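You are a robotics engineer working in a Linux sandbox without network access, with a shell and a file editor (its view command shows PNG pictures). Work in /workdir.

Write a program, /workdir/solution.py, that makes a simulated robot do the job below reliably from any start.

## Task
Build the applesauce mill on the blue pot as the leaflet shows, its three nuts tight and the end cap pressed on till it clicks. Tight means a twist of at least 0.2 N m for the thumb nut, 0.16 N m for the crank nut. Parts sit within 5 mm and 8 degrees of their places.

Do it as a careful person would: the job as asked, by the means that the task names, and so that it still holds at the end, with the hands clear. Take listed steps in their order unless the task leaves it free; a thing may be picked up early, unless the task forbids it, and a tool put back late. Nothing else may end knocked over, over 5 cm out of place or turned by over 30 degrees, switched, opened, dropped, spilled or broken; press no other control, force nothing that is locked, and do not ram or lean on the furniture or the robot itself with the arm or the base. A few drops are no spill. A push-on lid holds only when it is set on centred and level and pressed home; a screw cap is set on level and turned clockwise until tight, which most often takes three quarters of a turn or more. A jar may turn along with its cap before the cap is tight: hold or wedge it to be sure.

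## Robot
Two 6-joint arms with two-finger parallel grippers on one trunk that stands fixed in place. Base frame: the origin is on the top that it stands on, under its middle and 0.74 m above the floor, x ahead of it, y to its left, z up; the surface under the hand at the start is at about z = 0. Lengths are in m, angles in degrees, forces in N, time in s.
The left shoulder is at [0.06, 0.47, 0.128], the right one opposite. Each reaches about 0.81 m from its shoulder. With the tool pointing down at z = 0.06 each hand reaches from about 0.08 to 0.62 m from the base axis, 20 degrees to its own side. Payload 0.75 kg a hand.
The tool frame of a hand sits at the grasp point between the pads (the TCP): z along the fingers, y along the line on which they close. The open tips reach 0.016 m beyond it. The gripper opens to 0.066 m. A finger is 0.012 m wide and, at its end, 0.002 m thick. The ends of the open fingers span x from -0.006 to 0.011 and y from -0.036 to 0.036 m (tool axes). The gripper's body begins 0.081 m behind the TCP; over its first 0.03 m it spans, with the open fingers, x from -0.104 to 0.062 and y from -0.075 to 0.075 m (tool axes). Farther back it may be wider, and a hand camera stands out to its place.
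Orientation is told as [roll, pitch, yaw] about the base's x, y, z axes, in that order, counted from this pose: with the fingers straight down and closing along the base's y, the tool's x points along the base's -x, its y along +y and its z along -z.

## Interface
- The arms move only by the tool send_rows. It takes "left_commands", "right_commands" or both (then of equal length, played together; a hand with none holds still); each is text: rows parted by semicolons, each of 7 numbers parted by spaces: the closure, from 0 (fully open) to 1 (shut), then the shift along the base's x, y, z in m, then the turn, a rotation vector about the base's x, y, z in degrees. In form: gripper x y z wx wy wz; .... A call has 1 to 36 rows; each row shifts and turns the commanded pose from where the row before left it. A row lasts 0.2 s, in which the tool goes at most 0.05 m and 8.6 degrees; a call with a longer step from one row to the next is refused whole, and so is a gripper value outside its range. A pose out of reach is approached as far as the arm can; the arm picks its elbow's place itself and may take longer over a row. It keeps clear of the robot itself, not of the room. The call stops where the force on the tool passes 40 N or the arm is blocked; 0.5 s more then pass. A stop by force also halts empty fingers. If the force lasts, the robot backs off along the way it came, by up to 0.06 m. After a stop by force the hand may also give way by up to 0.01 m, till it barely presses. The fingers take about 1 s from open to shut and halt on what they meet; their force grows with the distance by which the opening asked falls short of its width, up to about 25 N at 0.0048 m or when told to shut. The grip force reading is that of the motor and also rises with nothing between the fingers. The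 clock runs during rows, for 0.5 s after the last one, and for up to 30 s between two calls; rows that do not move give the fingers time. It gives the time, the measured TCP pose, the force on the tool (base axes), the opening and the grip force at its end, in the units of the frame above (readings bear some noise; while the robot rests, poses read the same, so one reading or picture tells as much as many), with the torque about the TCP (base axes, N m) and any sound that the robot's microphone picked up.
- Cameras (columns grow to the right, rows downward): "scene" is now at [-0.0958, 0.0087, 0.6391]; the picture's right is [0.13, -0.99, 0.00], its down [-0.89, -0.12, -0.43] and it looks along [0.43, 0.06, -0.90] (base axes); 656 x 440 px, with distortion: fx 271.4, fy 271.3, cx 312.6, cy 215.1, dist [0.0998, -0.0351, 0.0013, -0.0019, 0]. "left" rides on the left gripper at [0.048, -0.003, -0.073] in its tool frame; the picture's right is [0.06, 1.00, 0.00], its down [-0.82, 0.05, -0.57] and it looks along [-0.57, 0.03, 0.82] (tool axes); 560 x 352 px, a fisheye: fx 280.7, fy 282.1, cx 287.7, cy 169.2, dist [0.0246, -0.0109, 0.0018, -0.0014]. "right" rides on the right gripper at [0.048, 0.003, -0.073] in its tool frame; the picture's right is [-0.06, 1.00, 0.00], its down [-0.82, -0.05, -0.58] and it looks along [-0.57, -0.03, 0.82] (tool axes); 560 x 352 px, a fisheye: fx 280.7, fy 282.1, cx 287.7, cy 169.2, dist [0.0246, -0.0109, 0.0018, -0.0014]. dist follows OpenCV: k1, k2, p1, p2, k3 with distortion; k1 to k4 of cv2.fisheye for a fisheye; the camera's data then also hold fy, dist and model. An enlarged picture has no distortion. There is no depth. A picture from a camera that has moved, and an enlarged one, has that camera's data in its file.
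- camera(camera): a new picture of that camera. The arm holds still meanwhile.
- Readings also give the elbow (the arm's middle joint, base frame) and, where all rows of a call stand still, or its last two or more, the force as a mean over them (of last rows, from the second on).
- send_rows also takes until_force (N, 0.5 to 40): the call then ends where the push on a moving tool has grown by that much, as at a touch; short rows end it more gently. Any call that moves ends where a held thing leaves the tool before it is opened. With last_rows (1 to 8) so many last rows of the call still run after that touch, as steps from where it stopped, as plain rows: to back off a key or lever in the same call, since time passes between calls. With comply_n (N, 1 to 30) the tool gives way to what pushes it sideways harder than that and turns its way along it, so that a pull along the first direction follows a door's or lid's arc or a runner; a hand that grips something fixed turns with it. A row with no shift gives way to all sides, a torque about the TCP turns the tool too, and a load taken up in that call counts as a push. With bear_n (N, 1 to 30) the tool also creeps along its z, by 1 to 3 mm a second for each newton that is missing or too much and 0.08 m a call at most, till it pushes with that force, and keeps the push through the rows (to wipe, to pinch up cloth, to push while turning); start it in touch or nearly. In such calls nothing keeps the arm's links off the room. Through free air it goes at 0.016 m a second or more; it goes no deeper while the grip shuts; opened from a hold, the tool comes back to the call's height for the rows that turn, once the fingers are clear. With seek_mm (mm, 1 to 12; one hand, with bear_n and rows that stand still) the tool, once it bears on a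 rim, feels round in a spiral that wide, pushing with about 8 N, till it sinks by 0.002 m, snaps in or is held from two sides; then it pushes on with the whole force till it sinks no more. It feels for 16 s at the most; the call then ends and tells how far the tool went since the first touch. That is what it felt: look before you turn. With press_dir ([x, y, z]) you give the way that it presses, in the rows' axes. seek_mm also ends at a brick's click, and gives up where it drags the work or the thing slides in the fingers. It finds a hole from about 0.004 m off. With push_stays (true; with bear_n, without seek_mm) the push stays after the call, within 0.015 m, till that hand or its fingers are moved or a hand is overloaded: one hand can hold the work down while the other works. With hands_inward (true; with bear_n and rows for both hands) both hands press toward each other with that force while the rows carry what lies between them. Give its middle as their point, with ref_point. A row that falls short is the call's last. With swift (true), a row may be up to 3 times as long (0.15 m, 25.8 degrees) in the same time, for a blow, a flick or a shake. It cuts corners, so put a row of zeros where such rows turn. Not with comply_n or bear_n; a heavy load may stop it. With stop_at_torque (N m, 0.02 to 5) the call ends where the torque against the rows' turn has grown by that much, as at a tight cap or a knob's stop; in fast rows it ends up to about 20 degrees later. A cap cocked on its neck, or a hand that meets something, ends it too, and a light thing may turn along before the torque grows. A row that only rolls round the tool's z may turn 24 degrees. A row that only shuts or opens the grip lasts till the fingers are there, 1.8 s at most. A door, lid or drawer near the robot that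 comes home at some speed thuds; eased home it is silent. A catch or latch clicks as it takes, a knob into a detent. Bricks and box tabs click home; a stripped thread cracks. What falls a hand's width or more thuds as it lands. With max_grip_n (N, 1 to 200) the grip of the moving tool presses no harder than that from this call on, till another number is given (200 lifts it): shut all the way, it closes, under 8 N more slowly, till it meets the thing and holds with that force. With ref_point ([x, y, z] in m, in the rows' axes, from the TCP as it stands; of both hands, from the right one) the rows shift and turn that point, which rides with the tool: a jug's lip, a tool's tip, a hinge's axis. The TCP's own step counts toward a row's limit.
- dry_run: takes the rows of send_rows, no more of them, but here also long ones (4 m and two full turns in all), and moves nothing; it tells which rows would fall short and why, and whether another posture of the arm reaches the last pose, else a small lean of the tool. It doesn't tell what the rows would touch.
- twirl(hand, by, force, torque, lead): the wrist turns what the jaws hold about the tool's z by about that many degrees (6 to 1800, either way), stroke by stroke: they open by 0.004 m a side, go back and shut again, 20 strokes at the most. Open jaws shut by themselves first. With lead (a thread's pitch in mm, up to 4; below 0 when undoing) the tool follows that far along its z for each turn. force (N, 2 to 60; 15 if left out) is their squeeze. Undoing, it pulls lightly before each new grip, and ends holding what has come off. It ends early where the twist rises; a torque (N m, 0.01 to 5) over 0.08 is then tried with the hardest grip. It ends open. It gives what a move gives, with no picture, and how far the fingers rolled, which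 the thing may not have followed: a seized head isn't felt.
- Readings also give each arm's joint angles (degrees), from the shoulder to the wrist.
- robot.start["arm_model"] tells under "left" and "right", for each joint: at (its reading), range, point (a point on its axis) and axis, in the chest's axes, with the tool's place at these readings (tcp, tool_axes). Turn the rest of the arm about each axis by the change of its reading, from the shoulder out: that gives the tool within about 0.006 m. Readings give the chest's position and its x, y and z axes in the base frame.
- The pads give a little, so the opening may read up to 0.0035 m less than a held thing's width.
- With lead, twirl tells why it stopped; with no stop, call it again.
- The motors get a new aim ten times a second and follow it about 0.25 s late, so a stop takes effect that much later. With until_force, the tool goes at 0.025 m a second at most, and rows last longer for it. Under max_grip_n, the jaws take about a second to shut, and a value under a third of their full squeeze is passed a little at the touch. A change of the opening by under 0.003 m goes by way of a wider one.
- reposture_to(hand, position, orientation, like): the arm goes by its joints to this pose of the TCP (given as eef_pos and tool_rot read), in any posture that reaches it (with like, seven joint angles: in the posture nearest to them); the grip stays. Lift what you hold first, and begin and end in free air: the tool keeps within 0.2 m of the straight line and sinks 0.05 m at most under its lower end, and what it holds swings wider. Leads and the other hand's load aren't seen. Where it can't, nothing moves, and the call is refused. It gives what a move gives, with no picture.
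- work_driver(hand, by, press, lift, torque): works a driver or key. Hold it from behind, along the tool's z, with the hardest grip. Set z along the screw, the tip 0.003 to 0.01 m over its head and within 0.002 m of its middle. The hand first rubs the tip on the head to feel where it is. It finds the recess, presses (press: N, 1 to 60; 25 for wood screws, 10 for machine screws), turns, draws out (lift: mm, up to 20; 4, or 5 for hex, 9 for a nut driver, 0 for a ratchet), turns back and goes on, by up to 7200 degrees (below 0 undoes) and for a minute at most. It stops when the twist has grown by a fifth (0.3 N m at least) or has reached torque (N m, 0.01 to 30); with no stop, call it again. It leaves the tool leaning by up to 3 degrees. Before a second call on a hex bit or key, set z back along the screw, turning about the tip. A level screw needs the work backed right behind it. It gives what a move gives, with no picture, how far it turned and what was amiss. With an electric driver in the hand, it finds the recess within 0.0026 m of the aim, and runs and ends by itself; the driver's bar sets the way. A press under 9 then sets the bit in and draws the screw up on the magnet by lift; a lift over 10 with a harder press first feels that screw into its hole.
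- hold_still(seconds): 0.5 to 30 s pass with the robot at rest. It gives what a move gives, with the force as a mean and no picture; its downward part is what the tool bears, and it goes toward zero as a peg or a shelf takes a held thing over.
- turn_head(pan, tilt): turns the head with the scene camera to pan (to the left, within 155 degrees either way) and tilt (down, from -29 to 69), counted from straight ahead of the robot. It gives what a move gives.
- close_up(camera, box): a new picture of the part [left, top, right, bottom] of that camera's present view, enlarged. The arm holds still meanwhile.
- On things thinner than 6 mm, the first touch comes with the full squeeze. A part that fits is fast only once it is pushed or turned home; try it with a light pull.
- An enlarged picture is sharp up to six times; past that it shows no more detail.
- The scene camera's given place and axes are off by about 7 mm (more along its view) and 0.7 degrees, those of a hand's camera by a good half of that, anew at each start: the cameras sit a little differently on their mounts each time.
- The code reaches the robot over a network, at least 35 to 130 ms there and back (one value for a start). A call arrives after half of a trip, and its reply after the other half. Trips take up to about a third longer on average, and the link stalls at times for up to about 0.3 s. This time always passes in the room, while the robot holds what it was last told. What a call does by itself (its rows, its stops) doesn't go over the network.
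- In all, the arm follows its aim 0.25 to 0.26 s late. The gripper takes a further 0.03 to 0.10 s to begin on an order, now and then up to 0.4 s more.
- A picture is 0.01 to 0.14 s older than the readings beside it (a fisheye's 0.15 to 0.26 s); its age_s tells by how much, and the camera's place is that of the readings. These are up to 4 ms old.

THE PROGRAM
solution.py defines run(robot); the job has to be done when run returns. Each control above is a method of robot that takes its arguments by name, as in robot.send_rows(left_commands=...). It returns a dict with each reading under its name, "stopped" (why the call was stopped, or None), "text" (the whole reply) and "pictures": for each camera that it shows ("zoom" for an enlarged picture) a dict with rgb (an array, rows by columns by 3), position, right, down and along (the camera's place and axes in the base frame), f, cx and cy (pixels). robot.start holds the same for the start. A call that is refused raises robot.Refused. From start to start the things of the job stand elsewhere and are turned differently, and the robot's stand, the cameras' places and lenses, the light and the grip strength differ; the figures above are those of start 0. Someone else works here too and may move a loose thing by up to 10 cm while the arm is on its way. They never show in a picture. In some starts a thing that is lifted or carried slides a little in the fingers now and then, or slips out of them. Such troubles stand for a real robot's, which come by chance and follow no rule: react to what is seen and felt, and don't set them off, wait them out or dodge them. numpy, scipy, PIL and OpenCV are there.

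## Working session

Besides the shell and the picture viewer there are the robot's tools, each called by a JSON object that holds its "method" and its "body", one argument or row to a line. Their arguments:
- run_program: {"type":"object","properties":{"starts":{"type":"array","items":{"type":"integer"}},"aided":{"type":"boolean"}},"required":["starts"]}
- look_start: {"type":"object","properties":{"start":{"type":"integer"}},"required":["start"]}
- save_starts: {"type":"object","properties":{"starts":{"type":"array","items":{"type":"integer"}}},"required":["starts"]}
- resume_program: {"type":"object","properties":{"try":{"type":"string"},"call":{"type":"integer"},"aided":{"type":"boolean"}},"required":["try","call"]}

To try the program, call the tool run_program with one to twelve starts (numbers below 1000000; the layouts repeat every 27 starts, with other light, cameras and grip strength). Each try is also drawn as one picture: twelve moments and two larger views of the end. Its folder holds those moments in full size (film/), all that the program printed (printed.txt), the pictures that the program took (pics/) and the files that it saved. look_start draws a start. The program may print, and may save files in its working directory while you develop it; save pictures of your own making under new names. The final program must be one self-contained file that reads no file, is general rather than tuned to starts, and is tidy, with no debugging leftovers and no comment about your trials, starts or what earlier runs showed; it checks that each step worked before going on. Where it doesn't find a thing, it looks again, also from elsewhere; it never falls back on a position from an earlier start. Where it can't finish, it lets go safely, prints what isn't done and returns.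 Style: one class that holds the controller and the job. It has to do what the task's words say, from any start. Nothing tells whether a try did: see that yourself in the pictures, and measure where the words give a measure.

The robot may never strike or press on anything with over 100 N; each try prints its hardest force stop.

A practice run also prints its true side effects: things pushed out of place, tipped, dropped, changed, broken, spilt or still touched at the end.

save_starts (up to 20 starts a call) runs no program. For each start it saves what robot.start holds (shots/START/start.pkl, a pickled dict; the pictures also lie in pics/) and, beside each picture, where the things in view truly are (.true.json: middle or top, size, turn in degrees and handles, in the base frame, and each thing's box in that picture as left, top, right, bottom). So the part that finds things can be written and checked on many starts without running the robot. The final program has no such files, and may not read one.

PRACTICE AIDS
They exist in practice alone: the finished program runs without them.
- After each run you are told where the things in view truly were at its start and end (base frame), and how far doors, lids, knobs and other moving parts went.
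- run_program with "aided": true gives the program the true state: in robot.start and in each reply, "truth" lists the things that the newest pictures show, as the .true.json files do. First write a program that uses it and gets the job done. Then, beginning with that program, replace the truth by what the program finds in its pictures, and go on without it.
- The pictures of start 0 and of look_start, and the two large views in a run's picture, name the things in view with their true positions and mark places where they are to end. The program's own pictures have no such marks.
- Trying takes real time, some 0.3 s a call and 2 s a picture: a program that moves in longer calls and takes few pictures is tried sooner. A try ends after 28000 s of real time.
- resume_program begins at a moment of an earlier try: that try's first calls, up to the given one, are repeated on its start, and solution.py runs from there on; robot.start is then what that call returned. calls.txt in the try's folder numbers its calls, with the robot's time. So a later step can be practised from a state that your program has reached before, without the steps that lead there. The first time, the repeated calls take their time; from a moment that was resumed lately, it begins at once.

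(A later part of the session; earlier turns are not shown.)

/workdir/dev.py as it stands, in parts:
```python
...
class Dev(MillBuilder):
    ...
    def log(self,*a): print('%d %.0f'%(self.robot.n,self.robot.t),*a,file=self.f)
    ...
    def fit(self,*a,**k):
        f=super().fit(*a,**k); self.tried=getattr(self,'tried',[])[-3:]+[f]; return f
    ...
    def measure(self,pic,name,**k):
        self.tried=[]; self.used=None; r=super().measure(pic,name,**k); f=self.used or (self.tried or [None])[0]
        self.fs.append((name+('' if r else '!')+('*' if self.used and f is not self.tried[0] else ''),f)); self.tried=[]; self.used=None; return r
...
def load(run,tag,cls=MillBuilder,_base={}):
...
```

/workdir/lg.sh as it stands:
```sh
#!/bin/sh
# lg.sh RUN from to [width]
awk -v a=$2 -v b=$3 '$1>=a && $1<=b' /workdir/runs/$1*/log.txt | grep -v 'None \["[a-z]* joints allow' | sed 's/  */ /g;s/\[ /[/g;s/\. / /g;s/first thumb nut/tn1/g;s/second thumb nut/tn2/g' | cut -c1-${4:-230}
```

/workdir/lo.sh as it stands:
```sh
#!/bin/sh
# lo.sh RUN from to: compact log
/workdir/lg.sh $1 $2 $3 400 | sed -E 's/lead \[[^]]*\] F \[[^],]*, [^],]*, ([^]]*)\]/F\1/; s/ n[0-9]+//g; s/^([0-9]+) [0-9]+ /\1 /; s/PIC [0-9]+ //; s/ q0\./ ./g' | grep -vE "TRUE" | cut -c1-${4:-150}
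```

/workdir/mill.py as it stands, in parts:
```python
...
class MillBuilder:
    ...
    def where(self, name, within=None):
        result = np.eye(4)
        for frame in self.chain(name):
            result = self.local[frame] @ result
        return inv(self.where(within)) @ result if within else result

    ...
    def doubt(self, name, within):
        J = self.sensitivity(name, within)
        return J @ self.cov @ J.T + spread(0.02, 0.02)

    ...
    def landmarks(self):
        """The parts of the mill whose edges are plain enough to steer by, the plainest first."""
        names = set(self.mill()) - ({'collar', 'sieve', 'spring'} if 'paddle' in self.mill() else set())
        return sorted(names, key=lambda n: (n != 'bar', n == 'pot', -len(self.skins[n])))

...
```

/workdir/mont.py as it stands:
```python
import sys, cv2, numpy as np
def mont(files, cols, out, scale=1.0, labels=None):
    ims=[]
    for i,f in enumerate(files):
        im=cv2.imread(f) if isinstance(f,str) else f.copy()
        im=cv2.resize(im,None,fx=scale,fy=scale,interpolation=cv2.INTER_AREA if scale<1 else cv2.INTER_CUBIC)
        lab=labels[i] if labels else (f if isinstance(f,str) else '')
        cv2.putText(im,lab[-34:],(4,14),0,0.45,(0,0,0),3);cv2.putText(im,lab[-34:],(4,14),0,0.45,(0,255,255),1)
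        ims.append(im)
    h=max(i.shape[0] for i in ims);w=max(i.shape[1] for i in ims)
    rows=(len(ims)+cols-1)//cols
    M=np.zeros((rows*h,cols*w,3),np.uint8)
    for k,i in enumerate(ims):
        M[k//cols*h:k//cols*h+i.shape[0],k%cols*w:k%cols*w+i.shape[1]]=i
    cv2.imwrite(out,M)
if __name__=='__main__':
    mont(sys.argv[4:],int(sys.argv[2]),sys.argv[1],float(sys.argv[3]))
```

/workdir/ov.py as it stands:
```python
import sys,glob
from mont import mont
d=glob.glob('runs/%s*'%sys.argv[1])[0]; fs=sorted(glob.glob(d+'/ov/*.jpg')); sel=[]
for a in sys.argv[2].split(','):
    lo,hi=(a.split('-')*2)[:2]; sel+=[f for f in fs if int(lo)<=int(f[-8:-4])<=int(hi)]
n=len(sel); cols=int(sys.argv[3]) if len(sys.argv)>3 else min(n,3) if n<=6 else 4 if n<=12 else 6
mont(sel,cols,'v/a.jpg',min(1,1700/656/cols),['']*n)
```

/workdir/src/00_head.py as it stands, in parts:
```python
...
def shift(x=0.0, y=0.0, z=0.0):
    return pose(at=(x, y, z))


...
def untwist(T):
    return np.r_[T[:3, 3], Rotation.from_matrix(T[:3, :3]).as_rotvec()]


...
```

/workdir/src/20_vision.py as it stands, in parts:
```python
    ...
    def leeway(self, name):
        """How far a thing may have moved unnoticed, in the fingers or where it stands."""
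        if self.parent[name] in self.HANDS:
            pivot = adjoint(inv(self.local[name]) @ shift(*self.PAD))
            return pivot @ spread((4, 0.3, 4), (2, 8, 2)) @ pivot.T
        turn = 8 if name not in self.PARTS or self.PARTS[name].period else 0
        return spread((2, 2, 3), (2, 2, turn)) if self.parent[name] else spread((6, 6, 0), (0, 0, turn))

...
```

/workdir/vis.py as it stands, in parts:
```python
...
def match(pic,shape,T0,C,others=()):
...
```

```bash
cd /workdir && for d in runs/03[234]_*; do n=$(grep -m1 'SAVE press' $d/log.txt | cut -d' ' -f1); m=$(grep -m1 'DONE click' $d/log.txt | cut -d' ' -f1); l=$(grep -c 'LINE cap' $d/log.txt); echo -n "${d:5:3}_${d:14} L$l d$((m-n)); "; done; echo; grep -h -i -E "snap|pop" runs/03[234]_*/log.txt | cut -c1-150 | head -5; for r in 034_start208; do n=$(grep -m1 'LINE cap' runs/$r/log.txt | cut -d' ' -f1); ./lo.sh $r $n $((n+45)) 170; done
```

```text
032_189 L1 d16; 032_190 L1 d-1038; 032_191 L1 d15; 032_194 L1 d0; 032_195 L1 d0; 032_197 L0 d0; 032_199 L1 d18; 032_200 L1 d14; 032_203 L2 d0; 032_207 L1 d0; 032_211 L0 d0; 032_215 L1 d16; 033_190 L2 d12; 033_192 L2 d0; 033_193 L0 d0; 033_196 L1 d16; 033_197 L0 d0; 033_198 L1 d16; 033_201 L1 d0; 033_202 L1 d0; 033_204 L1 d0; 033_205 L1 d0; 033_206 L1 d0; 033_211 L1 d13; 034_193 L1 d16; 034_197 L1 d0; 034_208 L4 d16; 034_209 L1 d18; 034_210 L1 d14; 034_212 L1 d0; 034_213 L1 d0; 034_214 L1 d16; 034_220 L1 d13; 034_224 L1 d16; 034_228 L2 d-1206; 034_233 L2 d0; 
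1126 1636    TEXT send_rows None ['heard: snap']
1067 1525    TEXT send_rows None ['heard: snap']
1037 1615    TEXT send_rows None ['heard: snap']
980 1504    TEXT send_rows None ['heard: snap']
1114 1610    TEXT send_rows None ['heard: snap']
1116 left bar .88 s1.7; bowl .84 s3.4; paddle .91 s1.0; crank .63 s1.5; grip .90 s1.0; bush .56 s1.2; crank nut .71 s1.1; tn1 .66 s2.1; cap .80 s0.5
1116 off [8.01 -21.68 23.63 -0.54 0.15 -0.18]
1116 LINE cap 9
1117 mv l 3 err [3.2 1.6 0.4] F6.2 op 0.0169 off [1.9 -3 19.6 0.2 0.1 0.2]
1118 mv l 1 err [-0.7 0.6 0.7] F6.0 op 0.0169 off [0.5 0.8 16.7 0 0.1 0.1]
1119 mv l 1 err [-2.2 -0.9 0.8] F2.0 op 0.0169 off [-1.2 2.1 14.7 -0.1 -0 -0.2]
1120 mv l 1 err [-2 -0.6 -0.9] F6.1 op 0.0169 off [-0.8 1.9 11.6 0.1 0 -0.1]
1121 mv l 1 err [-1.6 -0.3 0.1] F-1.8 op 0.0169 off [-0.4 1.5 11.6 0.1 0 -0.2]
1122 mv l 1 err [0.4 0.2 0.2] F-4.8 op 0.0169 off [0.2 -0.4 11.3 0 0.1 0.1]
1123 mv l 2 err [0.8 2 2.4] F17.0 op 0.0169 off [1.9 -0.5 8.8 -0.1 -0.3 0.1]
1124 mv l 2 err [0.8 2.9 5.8] F20.9 op 0.0169 off [2.5 -0.5 7.8 -0.6 -0 0.3]
1125 left bar .88 s0.5; bowl .89 s3.9; paddle .86 s1.6; grip .90 s2.6; tn1 .60 s1.9; cap .81 s0.2
1125 off [-0.8 0.43 11.39 -1.81 -2.86 0.34]
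1126 mv l 2 err [-0.9 -0.3 -1.9] F-7.1 op 0.0169 off [-2 1.4 17.4 -1.7 -2.7 0.3]
1126 LINE cap 11.4
1127 mv l 1 err [1.3 0.3 -1.7] F-3.2 op 0.0169 off [0.6 -1.3 19.8 -0.1 0.1 0.3]
1128 mv l 1 err [0.7 1.4 -0.4] F10.0 op 0.0169 off [1.5 -0.6 18.2 0.2 -0.2 0.1]
1129 mv l 1 err [-0.4 -0.2 0.3] F8.0 op 0.0169 off [-0.3 0.4 16.6 0.3 0.1 -0 ]
1130 mv l 2 err [-1.3 0.2 1.8] F10.2 op 0.0169 off [-0.2 1.4 13.4 -0.2 0.2 0.1]
1131 mv l 2 err [-0.4 1.6 4.8] F22.5 op 0.0169 off [0.9 0.6 11.3 -0.6 0.1 -0.2]
1132 mv l 2 err [-1.5 2.4 6.8] F23.8 op 0.0169 off [1.4 1.8 9.1 -0.6 0.4 -0.1]
1133 mv l 3 err [-1.7 2.7 8.7] F19.5 op 0.0169 off [1.3 2.1 8.9 -1 0.5 0.1]
1134 left bar .89 s1.3; bowl .94 s3.7; paddle .87 s1.0; grip .80 s3.0; tn1 .80 s0.9; cap .57 s0.2
1134 off [1.29 2.04 7.43 -1.27 1.38 0.22]
1135 mv l 2 err [-1.1 -1 -2 ] F-7.2 op 0.0169 off [-0.5 3.2 13.2 -1.2 1.6 0.1]
1135 LINE cap 7.4
1136 mv l 1 err [-1.3 -0.8 -2.1] F-7.7 op 0.0169 off [-0.7 1.1 15.2 -0.1 -0 -0.2]
1137 mv l 1 err [0.1 -0.6 1.1] F-6.6 op 0.0169 off [-0.7 -0.1 15.4 -0 0.2 -0.1]
1138 mv l 1 err [0.3 -0.2 3 ] F4.2 op 0.0169 off [-0.5 -0.2 15.4 -0 0.1 -0.1]
1139 mv l 2 err [0.2 0.3 -1 ] F10.4 op 0.0169 off [0.4 -0.2 9.4 0.1 -0.1 0.1]
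1140 mv l 2 err [-0.2 1.6 6.2] F12.6 op 0.0169 off [0.9 0.5 8.7 -0.5 0.2 0.2]
1141 left bar .88 s1.1; bowl .91 s3.5; paddle .87 s0.6; grip .79 s3.5; tn1 .74 s1.2; cap* .73 s2.5
1141 off [3.09 3.59 16.36 2.66 0.43 3.38]
1142 mv l 2 err [-1.8 -0.7 0 ] F-5.5 op 0.0169 off [1.5 5.1 24.3 2.5 0.4 3.3]
1143 mv l 4 err [-0.3 -0.2 3.6] F7.6 op 0.0169 off [-21.5 -6.3 40.9 -0.6 0 -0 ]
1144 left bar .79 s1.0; bowl .89 s2.8; crank .73 s3.5; grip .85 s0.7; crank nut .76 s4.8; tn1 .83 s0.9; cap* .82 s5.3
1144 off [-23.27 -13.44 22.2 -5.72 5.96 -2.45]
1145 mv l 7 err [-0.4 -2 -4.7] F3.9 op 0.0169 off [16.1 35.7 20 0.2 -0.1 0 ]
1146 scene bar .94 s2.2; bowl .77 s0.7; crank* .87 s1.8; grip .78 s4.5; crank nut .80 s4.7; tn1 .63 s1.7; cap* .77 s1.6
1146 off [15.39 38.77 26.05 10.46 -5.73 -0.6 ]
1147 left bar .81 s1.0; bowl .95 s0.8; crank .84 s1.6; grip .84 s1.9; tn1 .80 s2.1; cap .67 s2.7
1147 off [16.53 37.71 25.05 10.43 -6.07 -1.07]
1147 LINE cap 16.4
1148 mv l 5 err [-0.6 2.9 -0.8] F-4.7 op 0.0169 off [3 1.2 25.8 0.6 -0.4 0.3]
1149 mv l 1 err [1.1 1.9 -0.4] F6.7 op 0.0169 off [2.1 -0.8 23.1 -0.1 -0 -0 ]
1150 mv l 1 err [1.4 1.4 -1.2] F3.0 op 0.0169 off [1.7 -1.2 20.3 -0.1 0.1 0.1]
1151 mv l 1 err [-0.4 -0.2 0.3] F6.1 op 0.0169 off [-0.3 0.4 20.1 -0.1 0 -0 ]
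1152 mv l 2 err [-0.7 -1.1 1.1] F3.2 op 0.0169 off [-1.3 0.5 16.1 0.1 0.2 0 ]
1153 mv l 2 err [-0.6 -0.3 -0.6] F5.6 op 0.0169 off [-0.3 0.6 8.5 0.3 -0 0.2]
1154 mv l 2 err [-1.2 -0.8 2.7] F7.0 op 0.0169 off [-1.2 1 2.1 -0.3 0.1 -0 ]
1155 TEXT send_rows None ['heard: snap']
1155 mv l 2 err [-1 0.7 2.2] F14.3 op 0.0169 off [0.4 1 -0.8 -0.3 -0 0 ]
1156 left bar .95 s0.8; bowl .88 s4.6; paddle .89 s1.8; grip .75 s3.0; bush .74 s1.6; tn1 .78 s1.5; pot .77 s0.7; cap .81 s1.1
1156 off [-0.36 -0.6 1.18 1.33 -2.12 0.55]
1158 TEXT send_rows None ['heard: pop']
1159 mv l 5 err [-3 -0.7 1.1] F-8.4 op 0.0319 off [-0.5 -0.1 1.5 1.3 -2.1 0.6]
1160 REFIND crank [-0 -0 0.] 1.0s
1160 left bar .93 s1.1; bowl .88 s3.4; paddle .91 s2.6; crank .51 s1.6; grip! .32 s4.0; tn1 .76 s2.0; pot .80 s0.6; cap* .69 s3.2
1160 off [6.48 -0.55 -0.74 0.94 -1.7 0.45]
1160 SAVE press wall 2886
1161 roll 64 to 60 T 0.03 lead [0 0.8 -0.3 0.1 0 0.3] 0.0338
```

```bash
cd /workdir && for r in 034_start209 034_start193; do n=$(grep -m1 'LINE cap' runs/$r/log.txt | cut -d' ' -f1); ./lo.sh $r $((n-4)) $((n+45)) 170; done; grep -c "heard: pop" runs/03[234]_*/log.txt | grep -v ':0'
```

```text
1045 mv l 14 err [-0.1 1.1 -0.3] F-3.4 op 0.0171 off [0.4 -1.1 38.8 -0 0.2 0.1]
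1046 left bar .65 s0.7; bowl .90 s1.5; paddle .85 s0.7; crank .60 s3.0; grip .70 s3.7; bush .63 s5.0; crank nut .78 s2.4; tn1 .67 s1.2; pot .85 s3.2; cap .53 s0.4
1046 off [-0.14 2.65 38.66 -0.44 -1.67 1.07]
1047 mv l 2 err [-0.9 0.5 3.6] F9.0 op 0.0171 off [-2.3 11.7 27.9 0.3 0.2 -0 ]
1048 REFIND crank [0 0 -0.] 2.4s
1048 scene bar .92 s0.8; bowl .90 s0.8; crank* .86 s1.8; grip .76 s3.6; bush .88 s3.9; crank nut .73 s2.9; tn1 .62 s1.6; cap .84 s0.5
1048 off [0.2 13 29.49 -0.19 2.64 -0.95]
1049 left bar .89 s1.6; bowl .86 s1.0; paddle .79 s2.2; crank .71 s3.2; grip .79 s2.3; bush .86 s0.8; crank nut .84 s2.0; tn1 .57 s0.9; cap .68 s0.4
1049 off [-1.09 12.25 27.9 -0.61 2.5 -0.48]
1049 LINE cap 9
1050 mv l 2 err [0.6 0.6 3.4] F1.6 op 0.0171 off [-0.6 -0.4 22.4 0.5 0.5 0.2]
1051 mv l 1 err [0.2 0.4 1.9] F6.4 op 0.0171 off [-0.3 -0.3 17.9 0.1 0.4 0.1]
1052 mv l 1 err [-0.5 -0.3 0.3] F2.8 op 0.0171 off [0.3 0.5 14.3 0.1 0.2 -0.1]
1053 mv l 2 err [0.2 -0.6 -0.8] F5.4 op 0.0171 off [-0.4 0.5 8.5 0.1 0.1 -0.1]
1054 mv l 2 err [0.4 -0.3 0.3] F6.6 op 0.0171 off [-0.5 0.1 1.8 -0 -0.1 -0 ]
1055 mv l 2 err [0.3 -0.1 4 ] F8.9 op 0.0171 off [-0.5 0.3 1 0.2 0.5 0 ]
1056 REFIND crank [-0 0 -0.] 1.2s
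1056 left bar .87 s0.9; bowl .87 s1.4; paddle .86 s0.5; crank* .59 s5.0; grip! .18 s2.8; bush .72 s1.3; tn1 .51 s1.2; cap .66 s0.2
1056 off [-6.2 -5.15 -6.76 9.3 -9.79 -0.1 ]
1059 mv l 5 err [-1.2 0.4 1.4] F-9.9 op 0.0322 off [-6.5 -4.8 -6.2 9.4 -9.6 -0.1]
1060 left bar .93 s0.7; bowl .83 s0.9; paddle .89 s1.7; crank* .70 s2.7; grip! .31 s4.2; bush .75 s1.5; crank nut .70 s2.1; tn1 .62 s1.0; cap* .62 s3.2
1060 off [-3.79 -0.97 -2.41 4.87 5.93 -0.94]
1060 SAVE press wall 2631
1061 roll 45 to 47 T 0.05 lead [-0 0.8 0 0.1 -0.1 0.4] 0.0341
1062 REFIND crank [0 0 -0.] 3.2s
1062 left bar .81 s0.9; bowl .89 s0.6; paddle .88 s1.9; crank .47 s1.7; grip .70 s3.7; bush .69 s2.5; crank nut .59 s1.7; tn1 .61 s1.2; pot .60 s2.9; cap .63 s3.1
1063 mv l 3 err [0.7 -0.7 1.2] F5.8 op 0.0341
1064 mv l 2 err [0.8 -0.5 -3.3] F7.9 op 0.0341
1065 mv l 1 err [-0.4 -0.2 -0.9] F5.9 op 0.0341
1066 REFIND crank [0 -0 -0.] 2.0s
1066 left bar .86 s1.0; bowl .82 s0.7; paddle .92 s1.9; crank .44 s1.6; grip .72 s3.7; bush .68 s2.7; crank nut .56 s1.5; tn1 .69 s1.6; cap* .83 s1.4
1067 mv l 1 err [1.2 1.2 0.7] F5.7 op 0.0341
1068 mv l 1 err [-0.2 0.7 -1.3] F6.3 op 0.0341
1069 mv l 1 err [-0.5 1.2 -1.2] F-5.6 op 0.0341
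1071 mv l 1 err [0.2 0.7 2.1] F9.2 op 0.0171
1072 mv l 1 err [0.1 0.9 3.9] F9.3 op 0.0171
1073 mv l 1 err [-0.2 1.2 5.8] F8.8 op 0.0171
1074 TEXT send_rows None ['heard: snap']
1074 mv l 1 err [0.1 1.7 5.6] F16.7 op 0.0171
1077 mv l 4 err [-1.2 1.3 2.7] F-10.1 op 0.0341
1078 left bar .85 s0.3; bowl .89 s0.6; paddle .87 s2.2; crank* .65 s2.6; grip .45 s3.5; bush .68 s2.7; crank nut .60 s1.9; tn2 .84 s0.5; tn1 .62 s1.0; pot .70 s3.5; cap* 
1078 DONE click
1078 SAVE revolve crank wall 2679
1078 REVOLVE crank 86 86
1079 mv l 18 err [-0.7 -0 1.2] F7.1 op 0.0341
1050 mv l 15 err [-0.1 -1.2 -1.2] F5.6 op 0.0167 off [-0.3 -1 37.8 0.3 -0 0.1]
1051 REFIND crank [-0 0 -0.] 1.9s
1051 left bar .86 s1.1; bowl .92 s3.4; paddle .81 s1.8; crank .54 s2.2; grip .68 s3.8; bush .65 s0.6; tn1 .59 s1.9; pot .71 s0.8; cap .60 s1.8
1051 off [0.64 -4.33 39.04 3.67 1.51 2.07]
1052 mv l 2 err [1.5 0.3 0.8] F6.2 op 0.0167 off [1.6 -0.1 25.8 -0.2 -0.1 0.4]
1053 scene bowl .84 s0.5; crank .59 s2.9; grip! .72 s6.7; bush .95 s3.1; crank nut .55 s3.2; tn1 .59 s3.2; cap .83 s1.8
1053 off [2.06 -0.51 25.96 -0.46 -0.5 0.06]
1054 REFIND crank [-0 0 -0.] 1.6s
1054 left bar .78 s2.1; bowl .89 s2.1; paddle .79 s2.2; crank* .70 s2.6; grip .57 s1.8; bush .74 s2.7; tn1 .55 s0.6; cap .68 s0.5
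1054 off [0.82 -1.54 24.03 1.98 -2.78 -2.65]
1054 LINE cap 9
1055 mv l 1 err [1.1 0.5 0.7] F5.2 op 0.0167 off [1.1 0.1 19.8 -0.1 0.2 0 ]
1056 mv l 1 err [1 0.9 0.5] F5.5 op 0.0167 off [1.2 0.6 16.6 -0.1 -0 0.1]
1057 mv l 1 err [0.2 -0.4 0.3] F-0.1 op 0.0167 off [0.2 -0.6 14.3 -0.2 -0.2 0 ]
1058 mv l 1 err [-0.3 -0.1 1.6] F2.7 op 0.0167 off [-0.3 -0.3 14.1 -0.1 -0.1 0.1]
1059 mv l 2 err [-0.5 0.5 -0.3] F5.2 op 0.0167 off [-0.3 0.6 8.9 -0.2 -0.1 0.3]
1060 mv l 2 err [-1.7 0.5 1.9] F4.8 op 0.0167 off [-1.6 0.6 3.9 -0.3 0.2 0 ]
1061 mv l 2 err [-0.9 0.7 3.6] F8.4 op 0.0167 off [-0.7 0.3 0.7 -0.3 -0.3 -0.2]
1062 mv l 1 err [-1 0.6 3.1] F9.8 op 0.0167 off [-0.9 0.2 0.2 -0.4 -0 -0 ]
1063 left bar .88 s2.8; bowl .87 s1.9; paddle .76 s1.7; crank .75 s2.2; grip .88 s1.9; crank nut .77 s0.8; tn1 .56 s1.9; cap .72 s0.5
1063 off [-0.14 -1.11 1.11 -4.99 0.68 0.08]
1066 mv l 5 err [0.8 0.6 0.7] F-7.3 op 0.0319 off [-0.7 -1 1.5 -4.9 0.8 0.1]
1067 REFIND crank [-0 0 0.] 1.9s
1067 left bar .73 s1.7; bowl .92 s3.0; paddle .84 s1.1; crank .51 s2.6; grip .82 s2.7; bush .71 s2.7; crank nut .64 s0.6; tn2 .91 s0.8; tn1 .79 s1.5; cap .81 s0.7
1067 off [0.41 0.28 1.44 -1.28 0.23 0.09]
1067 SAVE press wall 2700
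1068 roll 6 to 35 T 0.01 lead [-0.1 0.6 -0.2 0.3 0 0 ] 0.0338
1069 REFIND crank [0 0 -0.] 3.2s
1069 left bar .88 s1.7; bowl .91 s2.0; paddle .84 s1.9; crank* .68 s1.4; grip .80 s2.8; bush .68 s1.0; crank nut .54 s2.0; tn2 .76 s0.6; tn1 .74 s0.7; cap .78 s1.6
1070 mv l 5 err [-1.9 1.1 1.8] F-7.0 op 0.0338
1071 mv l 1 err [0.1 -0.2 -0.2] F-8.2 op 0.0338
1072 mv l 2 err [0.1 0.1 3.5] F5.3 op 0.0338
1073 mv l 1 err [0.4 -1.1 -2.9] F5.9 op 0.0338
1074 mv l 1 err [-0.1 -0.3 -1.7] F-6.3 op 0.0338
1075 REFIND crank [0 0 -0.] 2.1s
1075 left bar .77 s1.4; bowl .84 s0.9; paddle .88 s1.5; crank .50 s2.2; grip .63 s3.1; bush .73 s1.7; crank nut .65 s0.5; tn1 .56 s1.9; cap .71 s1.4
1076 mv l 1 err [0.1 -0.1 -1 ] F5.4 op 0.0338
1078 mv l 1 err [0.2 0.6 0.6] F14.6 op 0.0163
1079 TEXT send_rows None ['heard: snap']
1079 mv l 1 err [0.3 0.8 1 ] F11.7 op 0.0163
1082 mv l 4 err [-0.3 -0.1 -2.7] F-8.2 op 0.0346
1083 REFIND crank [0 -0 0.] 1.4s
1083 left bar .80 s1.1; bowl .90 s2.4; paddle .86 s2.1; crank .48 s1.8; grip .71 s2.9; bush .67 s1.4; crank nut .57 s1.5; tn2 .74 s1.2; tn1 .53 s2.6; pot .77 s1.2; cap .6
1083 DONE click
1083 SAVE revolve crank wall 2739
1083 REVOLVE crank 88 89
1084 mv l 20 err [2.5 -0.1 1.5] F4.2 op 0.0346
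runs/032_start203/log.txt:1
runs/032_start207/log.txt:1
runs/034_start208/log.txt:1
```

```bash
cd /workdir && python3 ov.py 034_start208 1113,1115,1116,1125,1134,1141,1144,1156,1160 3
```

```text
(no output)
```

View /workdir/v/a.jpg

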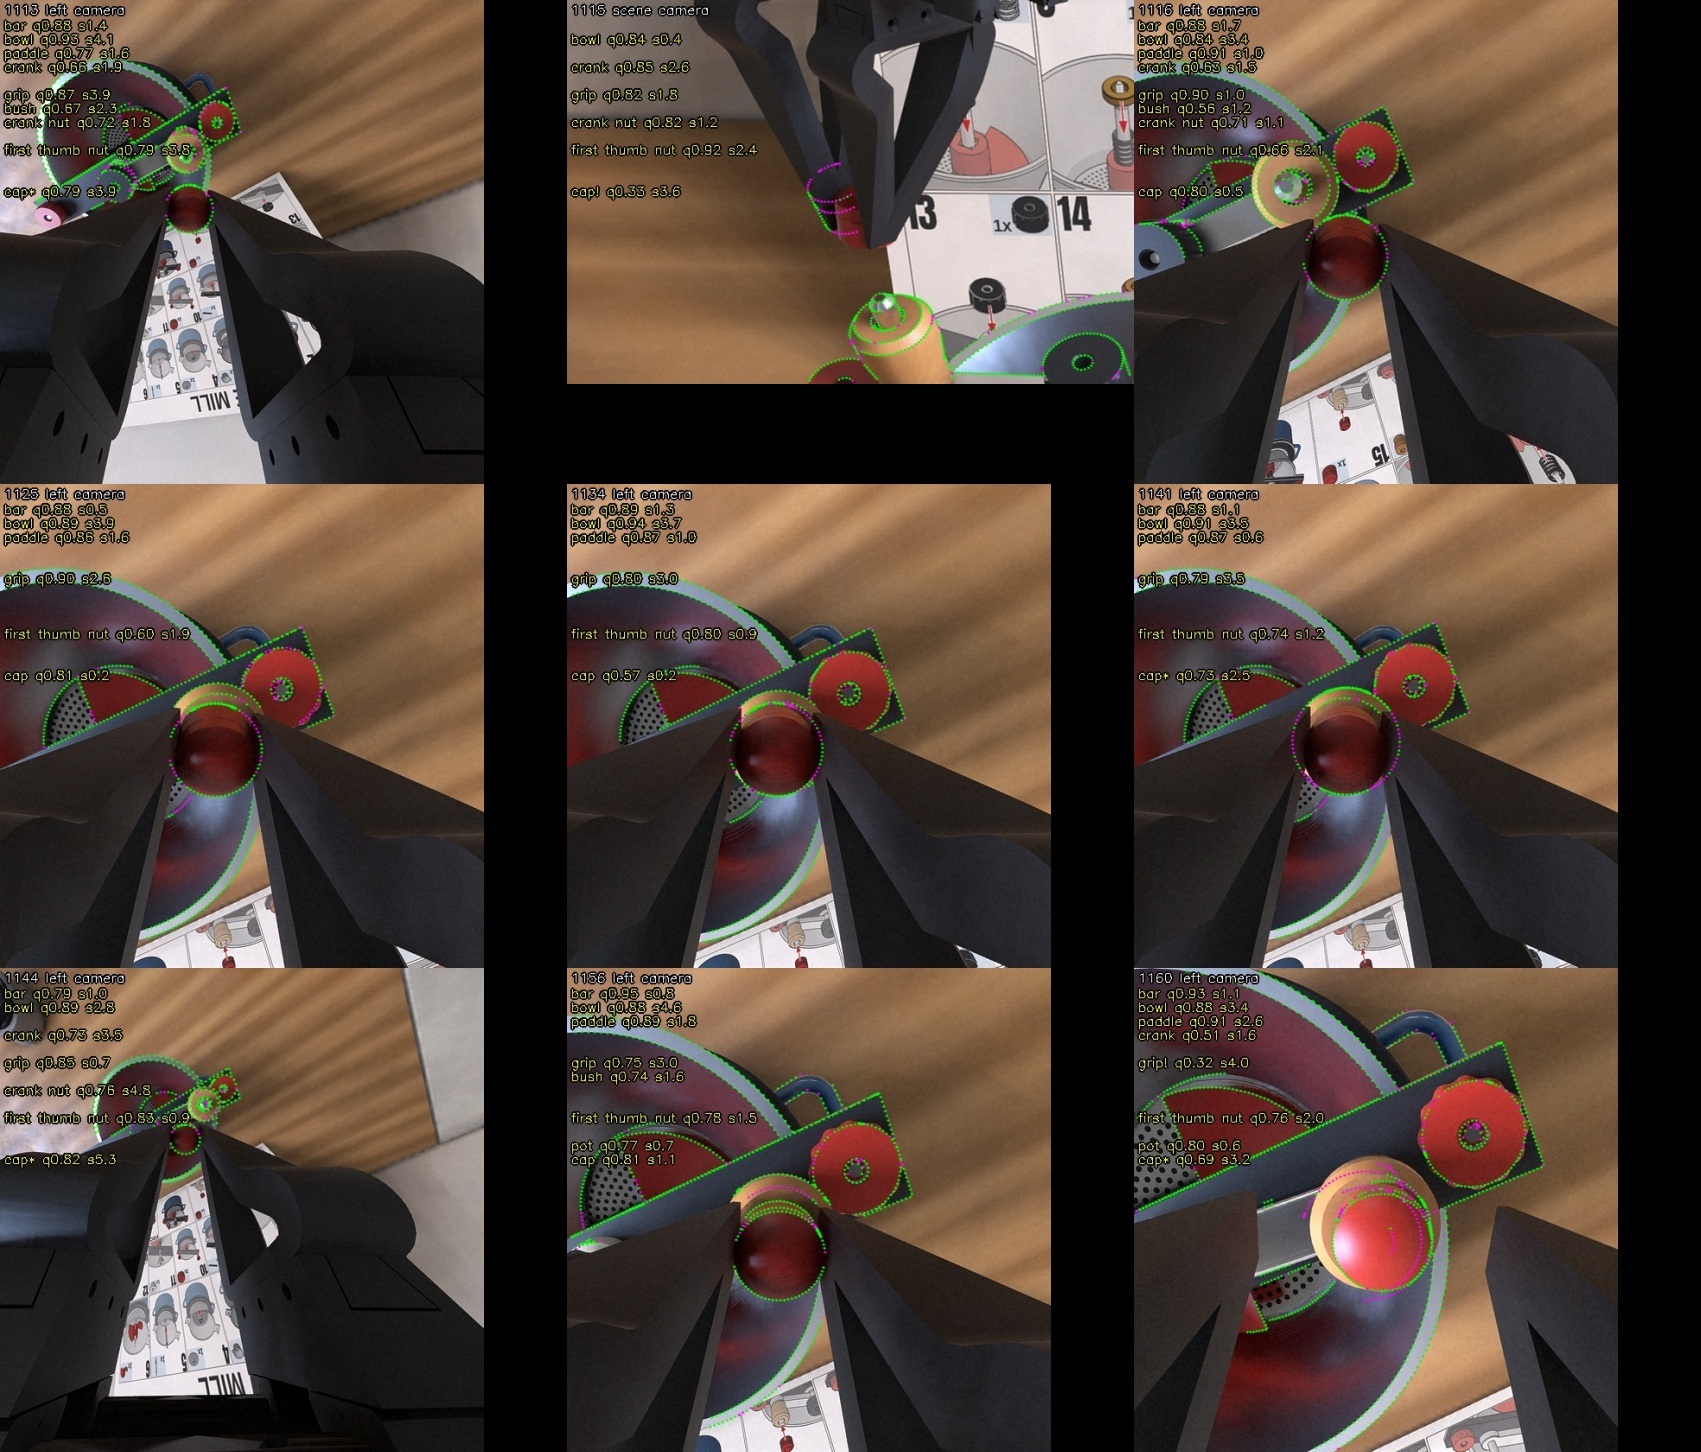

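```bash
cd /workdir && cat > t_held.py <<'E'
from dev import *
import glob,re
for run in sys.argv[1:]:
  for d in sorted(glob.glob('runs/%s*'%run)):
    r=d[5:]
    for l in open(d+'/log.txt'):
        mm=re.match(r'\d+ \d+ +PIC (\d+) (\w+) +(.*)',l)
        if not mm: continue
        for name in re.findall(r'([a-z ]+)[*!]+ q',mm[3].split('; ')[-1]):
            name=name.strip(); m=load(r,int(mm[1]))
            if m.parent.get(name) not in m.HANDS or name not in m.local: continue
            cam=m.pic['camera']
            for n in m.landmarks():
                if n!=name and len(mm[3].split('; '))>1: m.measure(m.pic,n)
            T,D=m.where(name,cam),m.doubt(name,cam)
            f=m.fit(m.pic,name,T,D); gs=[g for g in (m.fit(m.pic,name,T,D+m.leeway(name)) for _ in range(2)) if g]
            if not f or not gs: continue
            merit=lambda g:g['support'].sum()/max(len(g['support']),len(f['support']))-.02*max(0,g['surprise']**2-4)
            g=max(gs,key=merit); P=inv(m.local[name])@shift(*m.PAD)
            st=untwist(inv(P)@inv(T)@g['pose']@P)*[1e3,1e3,1e3,57,57,57]
            h=np.interp(f['surprise'], (3.5, 4, 5.5, 6), (0.1, 0, -0.04, -1))
            old=max(x['quality'] for x in gs)>max(f['quality']+h,.5); new=merit(g)>f['quality']+h and g['quality']>.5
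            print(r[2]+r[9:],mm[1],cam[0],name[-9:],'q%.2f s%.1f n%d'%(f['quality'],f['surprise'],len(f['support'])),'-> q%.2f s%.1f n%d'%(g['quality'],g['surprise'],len(g['support'])),'m%.2f'%merit(g),'x%.1f z%.1f a%.0f'%tuple(st[[0,2,4]]),'OLD'*int(old),'NEW'*int(new),flush=True)
E
(OMP_NUM_THREADS=1 python3 t_held.py 034 > v/h34.txt &  OMP_NUM_THREADS=1 python3 t_held.py 033 > v/h33.txt; wait); grep -E "OLD|NEW" v/h34.txt v/h33.txt -h
```

```text
4193 201 s paddle q0.64 s4.1 n233 -> q0.79 s2.5 n233 m0.74 x-1.7 z2.0 a1 OLD NEW
4193 345 r bar q0.26 s0.9 n418 -> q0.91 s0.7 n409 m0.89 x0.1 z2.6 a0 OLD NEW
4193 796 r crank nut q0.10 s0.1 n316 -> q0.67 s0.6 n306 m0.65 x0.8 z2.3 a0 OLD NEW
4197 158 s spindle q0.53 s4.1 n143 -> q0.55 s0.4 n144 m0.55 x1.2 z-1.1 a1 OLD NEW
4197 374 l bar q0.66 s6.8 n167 -> q0.91 s1.2 n165 m0.90 x0.2 z4.8 a0 OLD NEW
4197 530 s thumb nut q0.52 s2.7 n21 -> q0.68 s1.0 n20 m0.65 x0.2 z-2.1 a6 OLD NEW
4197 531 l thumb nut q0.67 s3.7 n125 -> q0.78 s1.0 n123 m0.76 x-0.8 z2.2 a-6 OLD NEW
4197 934 r grip q0.66 s0.6 n467 -> q0.77 s0.3 n485 m0.77 x0.1 z-0.2 a1 OLD NEW
4197 1006 l cap q0.53 s0.8 n41 -> q0.66 s3.7 n50 m0.47 x4.4 z-7.4 a-20 OLD 
4197 1009 l cap q0.69 s1.3 n119 -> q0.84 s4.1 n114 m0.55 x11.8 z9.4 a9 OLD 
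4197 1019 l cap q0.15 s1.3 n136 -> q0.71 s3.8 n56 m0.09 x-13.9 z-2.5 a4 OLD 
4208 60 l collar q0.74 s5.0 n160 -> q0.78 s0.5 n156 m0.76 x0.9 z-0.1 a-0 OLD NEW
4208 202 s spindle q0.43 s3.2 n134 -> q0.54 s2.4 n134 m0.51 x-1.1 z-1.9 a-2 OLD 
4208 1113 l cap q0.59 s1.0 n51 -> q0.75 s3.8 n64 m0.54 x4.6 z-7.4 a-21 OLD 
4208 1141 l cap q0.50 s2.9 n128 -> q0.73 s2.5 n146 m0.68 x6.3 z-7.8 a2 OLD NEW
4208 1144 l cap q0.38 s0.9 n34 -> q0.76 s3.3 n48 m0.62 x-8.5 z10.2 a-2 OLD NEW
4208 1146 s cap q0.45 s2.4 n41 -> q0.74 s1.5 n55 m0.74 x2.3 z-2.1 a9 OLD NEW
4209 167 s spindle q0.42 s1.4 n120 -> q0.68 s3.5 n120 m0.52 x2.0 z3.2 a-3 OLD 
4209 168 r spindle q0.48 s4.3 n194 -> q0.59 s1.9 n192 m0.58 x-1.7 z-3.7 a3 OLD NEW
4209 227 s paddle q0.58 s3.0 n221 -> q0.80 s2.6 n212 m0.71 x0.0 z1.0 a-0 OLD NEW
4209 264 r spring q0.50 s0.3 n393 -> q0.66 s0.6 n395 m0.66 x0.4 z-1.5 a1 OLD NEW
4209 287 l spring q0.57 s0.9 n127 -> q0.69 s1.1 n127 m0.69 x-0.3 z0.2 a1 OLD NEW
4209 418 l thumb nut q0.47 s7.6 n69 -> q0.75 s1.1 n65 m0.71 x-3.3 z0.6 a2 OLD NEW
4209 708 l bush q0.65 s1.3 n225 -> q0.83 s0.9 n229 m0.83 x0.4 z-0.7 a-7 OLD NEW
4209 765 r crank nut q0.13 s0.1 n315 -> q0.68 s0.8 n309 m0.67 x-3.2 z0.0 a-1 OLD NEW
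4209 989 s grip q0.69 s2.1 n106 -> q0.82 s1.2 n102 m0.79 x-0.6 z0.3 a-1 OLD NEW
4210 147 s spindle q0.53 s4.6 n109 -> q0.54 s1.2 n109 m0.54 x-0.4 z-4.5 a-0 OLD NEW
4210 148 r spindle q0.49 s4.4 n159 -> q0.64 s1.0 n158 m0.64 x1.2 z3.9 a0 OLD NEW
4210 284 l spring q0.66 s1.3 n99 -> q0.82 s0.7 n109 m0.82 x0.0 z-0.4 a-5 OLD NEW
4210 420 l thumb nut q0.78 s4.3 n65 -> q0.80 s0.8 n67 m0.80 x-1.0 z0.0 a1 OLD NEW
4210 676 l bush q0.81 s6.0 n134 -> q0.82 s0.8 n130 m0.80 x0.3 z2.6 a1 OLD NEW
4210 745 l crank q0.73 s4.1 n183 -> q0.77 s0.3 n184 m0.77 x0.0 z-0.2 a-2 OLD NEW
4210 785 s crank nut q0.49 s0.5 n83 -> q0.68 s1.3 n83 m0.68 x0.0 z0.3 a2 OLD NEW
4210 1043 r grip q0.30 s0.4 n524 -> q0.67 s0.2 n524 m0.67 x-0.4 z0.1 a-0 OLD NEW
4212 80 s bowl q0.71 s3.7 n898 -> q0.78 s1.6 n894 m0.78 x0.7 z0.7 a-1 OLD NEW
4212 199 s paddle q0.60 s4.8 n246 -> q0.67 s1.2 n242 m0.66 x0.0 z1.4 a-0 OLD NEW
4212 261 s spring q0.66 s3.8 n61 -> q0.78 s1.0 n73 m0.78 x1.0 z0.2 a8 OLD NEW
4212 359 s bar q0.34 s1.1 n259 -> q0.83 s2.9 n260 m0.74 x1.2 z-3.5 a-1 OLD NEW
4212 360 l bar q0.28 s2.5 n358 -> q0.83 s2.4 n323 m0.71 x-1.9 z4.4 a1 OLD NEW
4212 488 l thumb nut q0.72 s10.4 n66 -> q0.82 s0.9 n63 m0.79 x-3.4 z0.5 a-0 OLD NEW
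4212 502 l thumb nut q0.35 s5.0 n148 -> q0.71 s1.1 n153 m0.71 x-0.3 z-2.7 a6 OLD NEW
4212 535 l thumb nut q0.51 s2.2 n149 -> q0.67 s1.0 n153 m0.67 x0.4 z-2.2 a6 OLD NEW
4212 549 l thumb nut q0.40 s2.2 n145 -> q0.65 s0.8 n147 m0.65 x0.4 z-1.4 a6 OLD NEW
4212 561 l thumb nut q0.55 s2.4 n142 -> q0.70 s0.5 n142 m0.70 x0.1 z-0.9 a4 OLD NEW
4212 595 l thumb nut q0.42 s2.2 n142 -> q0.72 s0.7 n142 m0.72 x0.2 z-0.8 a5 OLD NEW
4212 607 s thumb nut q0.53 s2.1 n37 -> q0.69 s1.6 n25 m0.47 x5.3 z-0.9 a6 OLD 
4212 608 l thumb nut q0.26 s3.8 n123 -> q0.75 s1.6 n119 m0.73 x-5.3 z0.2 a-7 OLD NEW
4212 646 l thumb nut q0.28 s1.6 n141 -> q0.74 s0.9 n144 m0.74 x0.1 z-0.9 a6 OLD NEW
4213 104 l sieve q0.20 s2.9 n235 -> q0.88 s6.4 n296 m0.14 x-0.1 z25.3 a-0 OLD 
4213 291 l spring q0.58 s1.0 n122 -> q0.71 s1.7 n116 m0.68 x-1.1 z3.1 a-1 OLD 
4213 308 l spring q0.50 s1.9 n80 -> q0.60 s0.8 n85 m0.60 x0.8 z-1.3 a-5 OLD NEW
4213 696 s crank q0.64 s2.0 n157 -> q0.77 s0.7 n162 m0.77 x-0.1 z-0.4 a4 OLD NEW
4214 77 l crank q0.58 s1.6 n424 -> q0.81 s1.7 n433 m0.81 x1.0 z-3.0 a2 OLD NEW
4214 98 s bowl q0.70 s4.4 n949 -> q0.78 s3.8 n941 m0.57 x4.0 z-1.0 a-2 OLD 
4214 164 s spindle q0.46 s3.2 n171 -> q0.58 s2.1 n171 m0.57 x0.7 z-0.7 a1 OLD NEW
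4214 165 r spindle q0.47 s2.6 n181 -> q0.59 s1.6 n182 m0.59 x1.3 z2.0 a-1 OLD NEW
4214 235 s paddle q0.63 s2.3 n198 -> q0.80 s1.5 n199 m0.80 x0.0 z-0.7 a-1 OLD NEW
4214 256 l paddle q0.67 s1.2 n214 -> q0.80 s1.4 n210 m0.79 x-0.4 z0.7 a1 OLD NEW
4214 277 r spring q0.47 s0.2 n389 -> q0.59 s0.9 n410 m0.59 x0.5 z-1.9 a-4 OLD NEW
4214 316 l spring q0.67 s1.7 n81 -> q0.80 s1.6 n97 m0.80 x-0.3 z-2.5 a-9 OLD NEW
4214 430 s bar q0.70 s7.0 n261 -> q0.92 s1.9 n255 m0.90 x-0.6 z1.9 a-1 OLD NEW
4214 431 l bar q0.83 s9.7 n327 -> q0.90 s1.5 n328 m0.90 x1.2 z-0.4 a1 OLD NEW
4214 820 r crank nut q0.10 s0.1 n295 -> q0.68 s0.7 n295 m0.68 x0.9 z2.3 a-2 OLD NEW
4220 233 r spring q0.53 s1.8 n403 -> q0.64 s0.7 n406 m0.64 x1.6 z-1.6 a-3 OLD NEW
4220 255 l spring q0.59 s2.3 n75 -> q0.72 s1.9 n75 m0.72 x-4.6 z3.0 a-9 OLD NEW
4220 257 s spring q0.47 s6.4 n68 -> q0.84 s1.3 n48 m0.59 x2.8 z-2.1 a6 OLD NEW
4220 275 l spring q0.52 s1.7 n88 -> q0.62 s1.5 n98 m0.62 x0.6 z-1.8 a-2 OLD NEW
4224 51 s collar q0.85 s4.4 n531 -> q0.87 s1.6 n522 m0.85 x1.4 z1.4 a-1 OLD NEW
4224 52 r collar q0.77 s4.0 n153 -> q0.78 s0.9 n153 m0.78 x-1.1 z-1.7 a1 OLD NEW
4224 107 s bowl q0.77 s4.3 n906 -> q0.81 s2.0 n898 m0.80 x1.1 z-1.7 a-0 OLD NEW
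4224 408 s bar q0.78 s1.2 n178 -> q0.91 s2.1 n180 m0.91 x0.6 z0.6 a0 OLD NEW
4228 82 s bowl q0.83 s4.3 n227 -> q0.83 s1.8 n224 m0.82 x-0.6 z2.1 a1 OLD 
4228 83 l bowl q0.73 s4.8 n322 -> q0.74 s0.8 n320 m0.74 x0.2 z-2.3 a-0 OLD NEW
4228 241 r spring q0.47 s0.3 n384 -> q0.61 s0.2 n386 m0.61 x-0.4 z0.2 a-0 OLD NEW
4228 1176 l cap q0.68 s1.0 n128 -> q0.85 s4.4 n124 m0.53 x13.3 z7.6 a9 OLD 
4228 1184 l cap q0.11 s1.6 n141 -> q0.85 s3.4 n112 m0.52 x6.7 z-11.3 a3 OLD NEW
4233 114 l bowl q0.46 s1.4 n326 -> q0.72 s1.3 n326 m0.72 x1.4 z4.7 a1 OLD NEW
4233 179 s spindle q0.56 s0.9 n45 -> q0.68 s2.8 n41 m0.54 x-3.0 z-6.2 a3 OLD 
4233 180 r spindle q0.53 s8.1 n195 -> q0.58 s3.0 n195 m0.48 x2.0 z7.5 a-1 OLD NEW
4233 232 s paddle q0.67 s4.9 n195 -> q0.75 s1.7 n194 m0.74 x-0.9 z0.6 a0 OLD NEW
4233 310 l spring q0.47 s0.3 n107 -> q0.76 s1.2 n132 m0.76 x0.9 z-3.4 a-4 OLD NEW
4233 698 l bush q0.81 s0.6 n135 -> q0.92 s0.4 n135 m0.92 x0.1 z-0.2 a1 OLD NEW
4233 1025 l grip q0.59 s2.0 n242 -> q0.73 s1.1 n250 m0.73 x0.8 z-0.9 a-2 OLD NEW
3190 63 l collar q0.83 s4.5 n178 -> q0.82 s0.9 n179 m0.82 x1.5 z1.8 a0 OLD NEW
3190 112 s bowl q0.74 s4.4 n964 -> q0.77 s1.9 n968 m0.77 x-0.3 z-1.3 a0 OLD NEW
3192 48 s collar q0.82 s4.3 n482 -> q0.82 s3.9 n479 m0.59 x0.1 z0.1 a-0 OLD 
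3192 224 s paddle q0.62 s5.8 n184 -> q0.53 s1.3 n179 m0.51 x-3.0 z1.9 a5 OLD NEW
3192 225 l paddle q0.70 s4.7 n215 -> q0.87 s2.3 n217 m0.84 x0.4 z-2.7 a1 OLD NEW
3192 305 l spring q0.65 s3.5 n99 -> q0.78 s0.7 n110 m0.78 x0.0 z-1.7 a-4 OLD NEW
3192 799 s crank nut q0.45 s2.3 n43 -> q0.62 s0.8 n42 m0.60 x0.9 z-0.4 a-5 OLD NEW
3192 800 l crank nut q0.54 s1.2 n143 -> q0.76 s0.7 n142 m0.76 x-0.9 z1.0 a5 OLD NEW
3196 51 s collar q0.60 s3.8 n192 -> q0.74 s1.9 n190 m0.73 x-1.9 z-6.0 a1 OLD NEW
3196 52 r collar q0.80 s8.5 n173 -> q0.78 s1.9 n173 m0.78 x2.5 z5.9 a-1 OLD NEW
3196 62 r collar q0.76 s4.3 n167 -> q0.79 s0.4 n168 m0.79 x0.5 z0.1 a-1 OLD NEW
3196 216 s paddle q0.59 s1.3 n252 -> q0.74 s1.1 n254 m0.74 x-0.3 z-0.2 a0 OLD NEW
3196 286 s spring q0.66 s2.6 n50 -> q0.82 s0.8 n51 m0.82 x-0.6 z0.5 a4 OLD NEW
3196 287 l spring q0.72 s1.2 n149 -> q0.85 s1.0 n162 m0.85 x1.3 z-2.0 a-3 OLD NEW
3197 82 l crank q0.50 s1.2 n459 -> q0.73 s0.9 n440 m0.70 x-0.8 z2.7 a1 OLD NEW
3197 138 s sieve q0.61 s4.2 n205 -> q0.88 s1.4 n188 m0.81 x-0.6 z5.3 a-0 OLD NEW
3198 193 s paddle q0.63 s1.3 n214 -> q0.79 s1.6 n214 m0.79 x-1.4 z-0.4 a2 OLD NEW
3198 194 l paddle q0.70 s4.5 n252 -> q0.71 s1.1 n256 m0.71 x1.1 z0.4 a-1 OLD NEW
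3201 48 s collar q0.55 s3.4 n476 -> q0.79 s1.5 n477 m0.79 x-0.5 z4.3 a0 OLD NEW
3201 188 s paddle q0.69 s3.2 n143 -> q0.80 s1.4 n146 m0.80 x0.3 z-2.3 a-0 OLD NEW
3201 325 r bar q0.10 s0.1 n408 -> q0.92 s1.0 n395 m0.89 x0.1 z4.1 a-0 OLD NEW
3201 536 l thumb nut q0.51 s4.6 n62 -> q0.86 s1.1 n59 m0.82 x0.1 z3.0 a5 OLD NEW
3201 1042 l bush q0.53 s0.6 n633 -> q0.78 s0.7 n574 m0.70 x-0.6 z-0.3 a-5 OLD NEW
3201 1362 s grip q0.73 s1.9 n65 -> q0.88 s1.2 n63 m0.86 x-0.6 z-2.1 a2 OLD NEW
3202 50 r collar q0.25 s1.4 n172 -> q0.81 s1.8 n168 m0.80 x-0.0 z6.9 a1 OLD NEW
3202 52 s collar q0.67 s4.9 n202 -> q0.70 s2.0 n197 m0.68 x0.1 z5.2 a2 OLD NEW
3202 53 r collar q0.80 s8.4 n176 -> q0.80 s2.0 n169 m0.77 x0.3 z-5.0 a-2 OLD NEW
3202 242 s paddle q0.63 s2.8 n181 -> q0.74 s1.6 n186 m0.74 x-0.2 z-1.5 a0 OLD NEW
3202 253 l paddle q0.66 s1.1 n215 -> q0.78 s1.0 n214 m0.77 x-0.0 z0.2 a-0 OLD NEW
3202 455 s thumb nut q0.68 s2.3 n43 -> q0.79 s1.4 n43 m0.79 x-0.5 z-0.7 a1 OLD NEW
3202 715 s bush q0.70 s5.9 n90 -> q0.73 s1.0 n89 m0.72 x0.1 z3.9 a-1 OLD NEW
3202 738 l bush q0.70 s0.7 n217 -> q0.90 s0.7 n219 m0.90 x-0.0 z-0.4 a5 OLD NEW
3202 760 l crank q0.65 s1.3 n168 -> q0.79 s0.8 n172 m0.79 x-0.7 z2.2 a4 OLD NEW
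3202 791 r crank nut q0.15 s0.1 n319 -> q0.66 s0.7 n321 m0.66 x0.3 z0.3 a1 OLD NEW
3202 813 s crank nut q0.43 s2.9 n43 -> q0.66 s1.2 n44 m0.66 x1.1 z-2.1 a-5 OLD NEW
3202 814 l crank nut q0.46 s1.6 n157 -> q0.68 s1.1 n155 m0.67 x-1.0 z1.6 a4 OLD NEW
3204 250 s spring q0.61 s3.2 n46 -> q0.81 s0.6 n41 m0.72 x0.4 z1.0 a3 OLD NEW
3205 49 s collar q0.82 s4.6 n544 -> q0.84 s1.5 n537 m0.83 x-1.8 z1.4 a0 OLD NEW
3205 50 r collar q0.81 s4.8 n160 -> q0.81 s1.0 n159 m0.80 x1.8 z-1.4 a0 OLD NEW
3205 190 s paddle q0.68 s2.2 n237 -> q0.83 s1.5 n237 m0.83 x0.1 z1.3 a-0 OLD NEW
3205 191 l paddle q0.63 s3.2 n267 -> q0.76 s1.3 n271 m0.76 x-0.2 z-1.0 a0 OLD NEW
3205 230 r spring q0.43 s0.2 n354 -> q0.56 s1.1 n370 m0.56 x0.7 z-1.9 a-4 OLD NEW
3205 250 s spring q0.74 s3.1 n59 -> q0.89 s1.4 n60 m0.89 x1.1 z-1.3 a-6 OLD NEW
3205 1051 l grip q0.66 s1.6 n211 -> q0.79 s1.0 n219 m0.79 x0.3 z-0.9 a1 OLD NEW
3206 102 l bowl q0.69 s5.0 n330 -> q0.67 s1.6 n332 m0.67 x1.5 z-5.5 a-1 OLD NEW
3206 258 r spring q0.54 s0.4 n374 -> q0.70 s0.1 n372 m0.70 x0.0 z-0.4 a-0 OLD NEW
3206 714 l bush q0.62 s0.6 n253 -> q0.83 s0.9 n262 m0.83 x0.1 z-1.1 a-4 OLD NEW
3206 773 l bush q0.70 s1.3 n262 -> q0.84 s1.0 n263 m0.84 x0.2 z-0.4 a5 OLD NEW
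3206 821 l bush q0.63 s1.9 n243 -> q0.82 s0.5 n245 m0.82 x0.1 z-0.6 a-3 OLD NEW
3206 877 l bush q0.63 s2.2 n244 -> q0.84 s0.8 n254 m0.84 x0.4 z-0.7 a6 OLD NEW
3206 910 l bush q0.75 s0.6 n630 -> q0.87 s0.2 n630 m0.87 x-0.0 z0.1 a0 OLD NEW
3211 250 s paddle q0.60 s5.2 n194 -> q0.72 s0.8 n195 m0.72 x-2.2 z0.2 a1 OLD NEW
3211 251 l paddle q0.73 s4.8 n208 -> q0.81 s0.7 n211 m0.81 x2.0 z-0.3 a-1 OLD NEW
3211 292 r spring q0.53 s1.4 n322 -> q0.63 s0.9 n360 m0.63 x0.5 z-2.5 a-4 OLD NEW
3211 331 l spring q0.62 s1.0 n104 -> q0.79 s0.8 n105 m0.79 x0.4 z-1.4 a-1 OLD NEW
```

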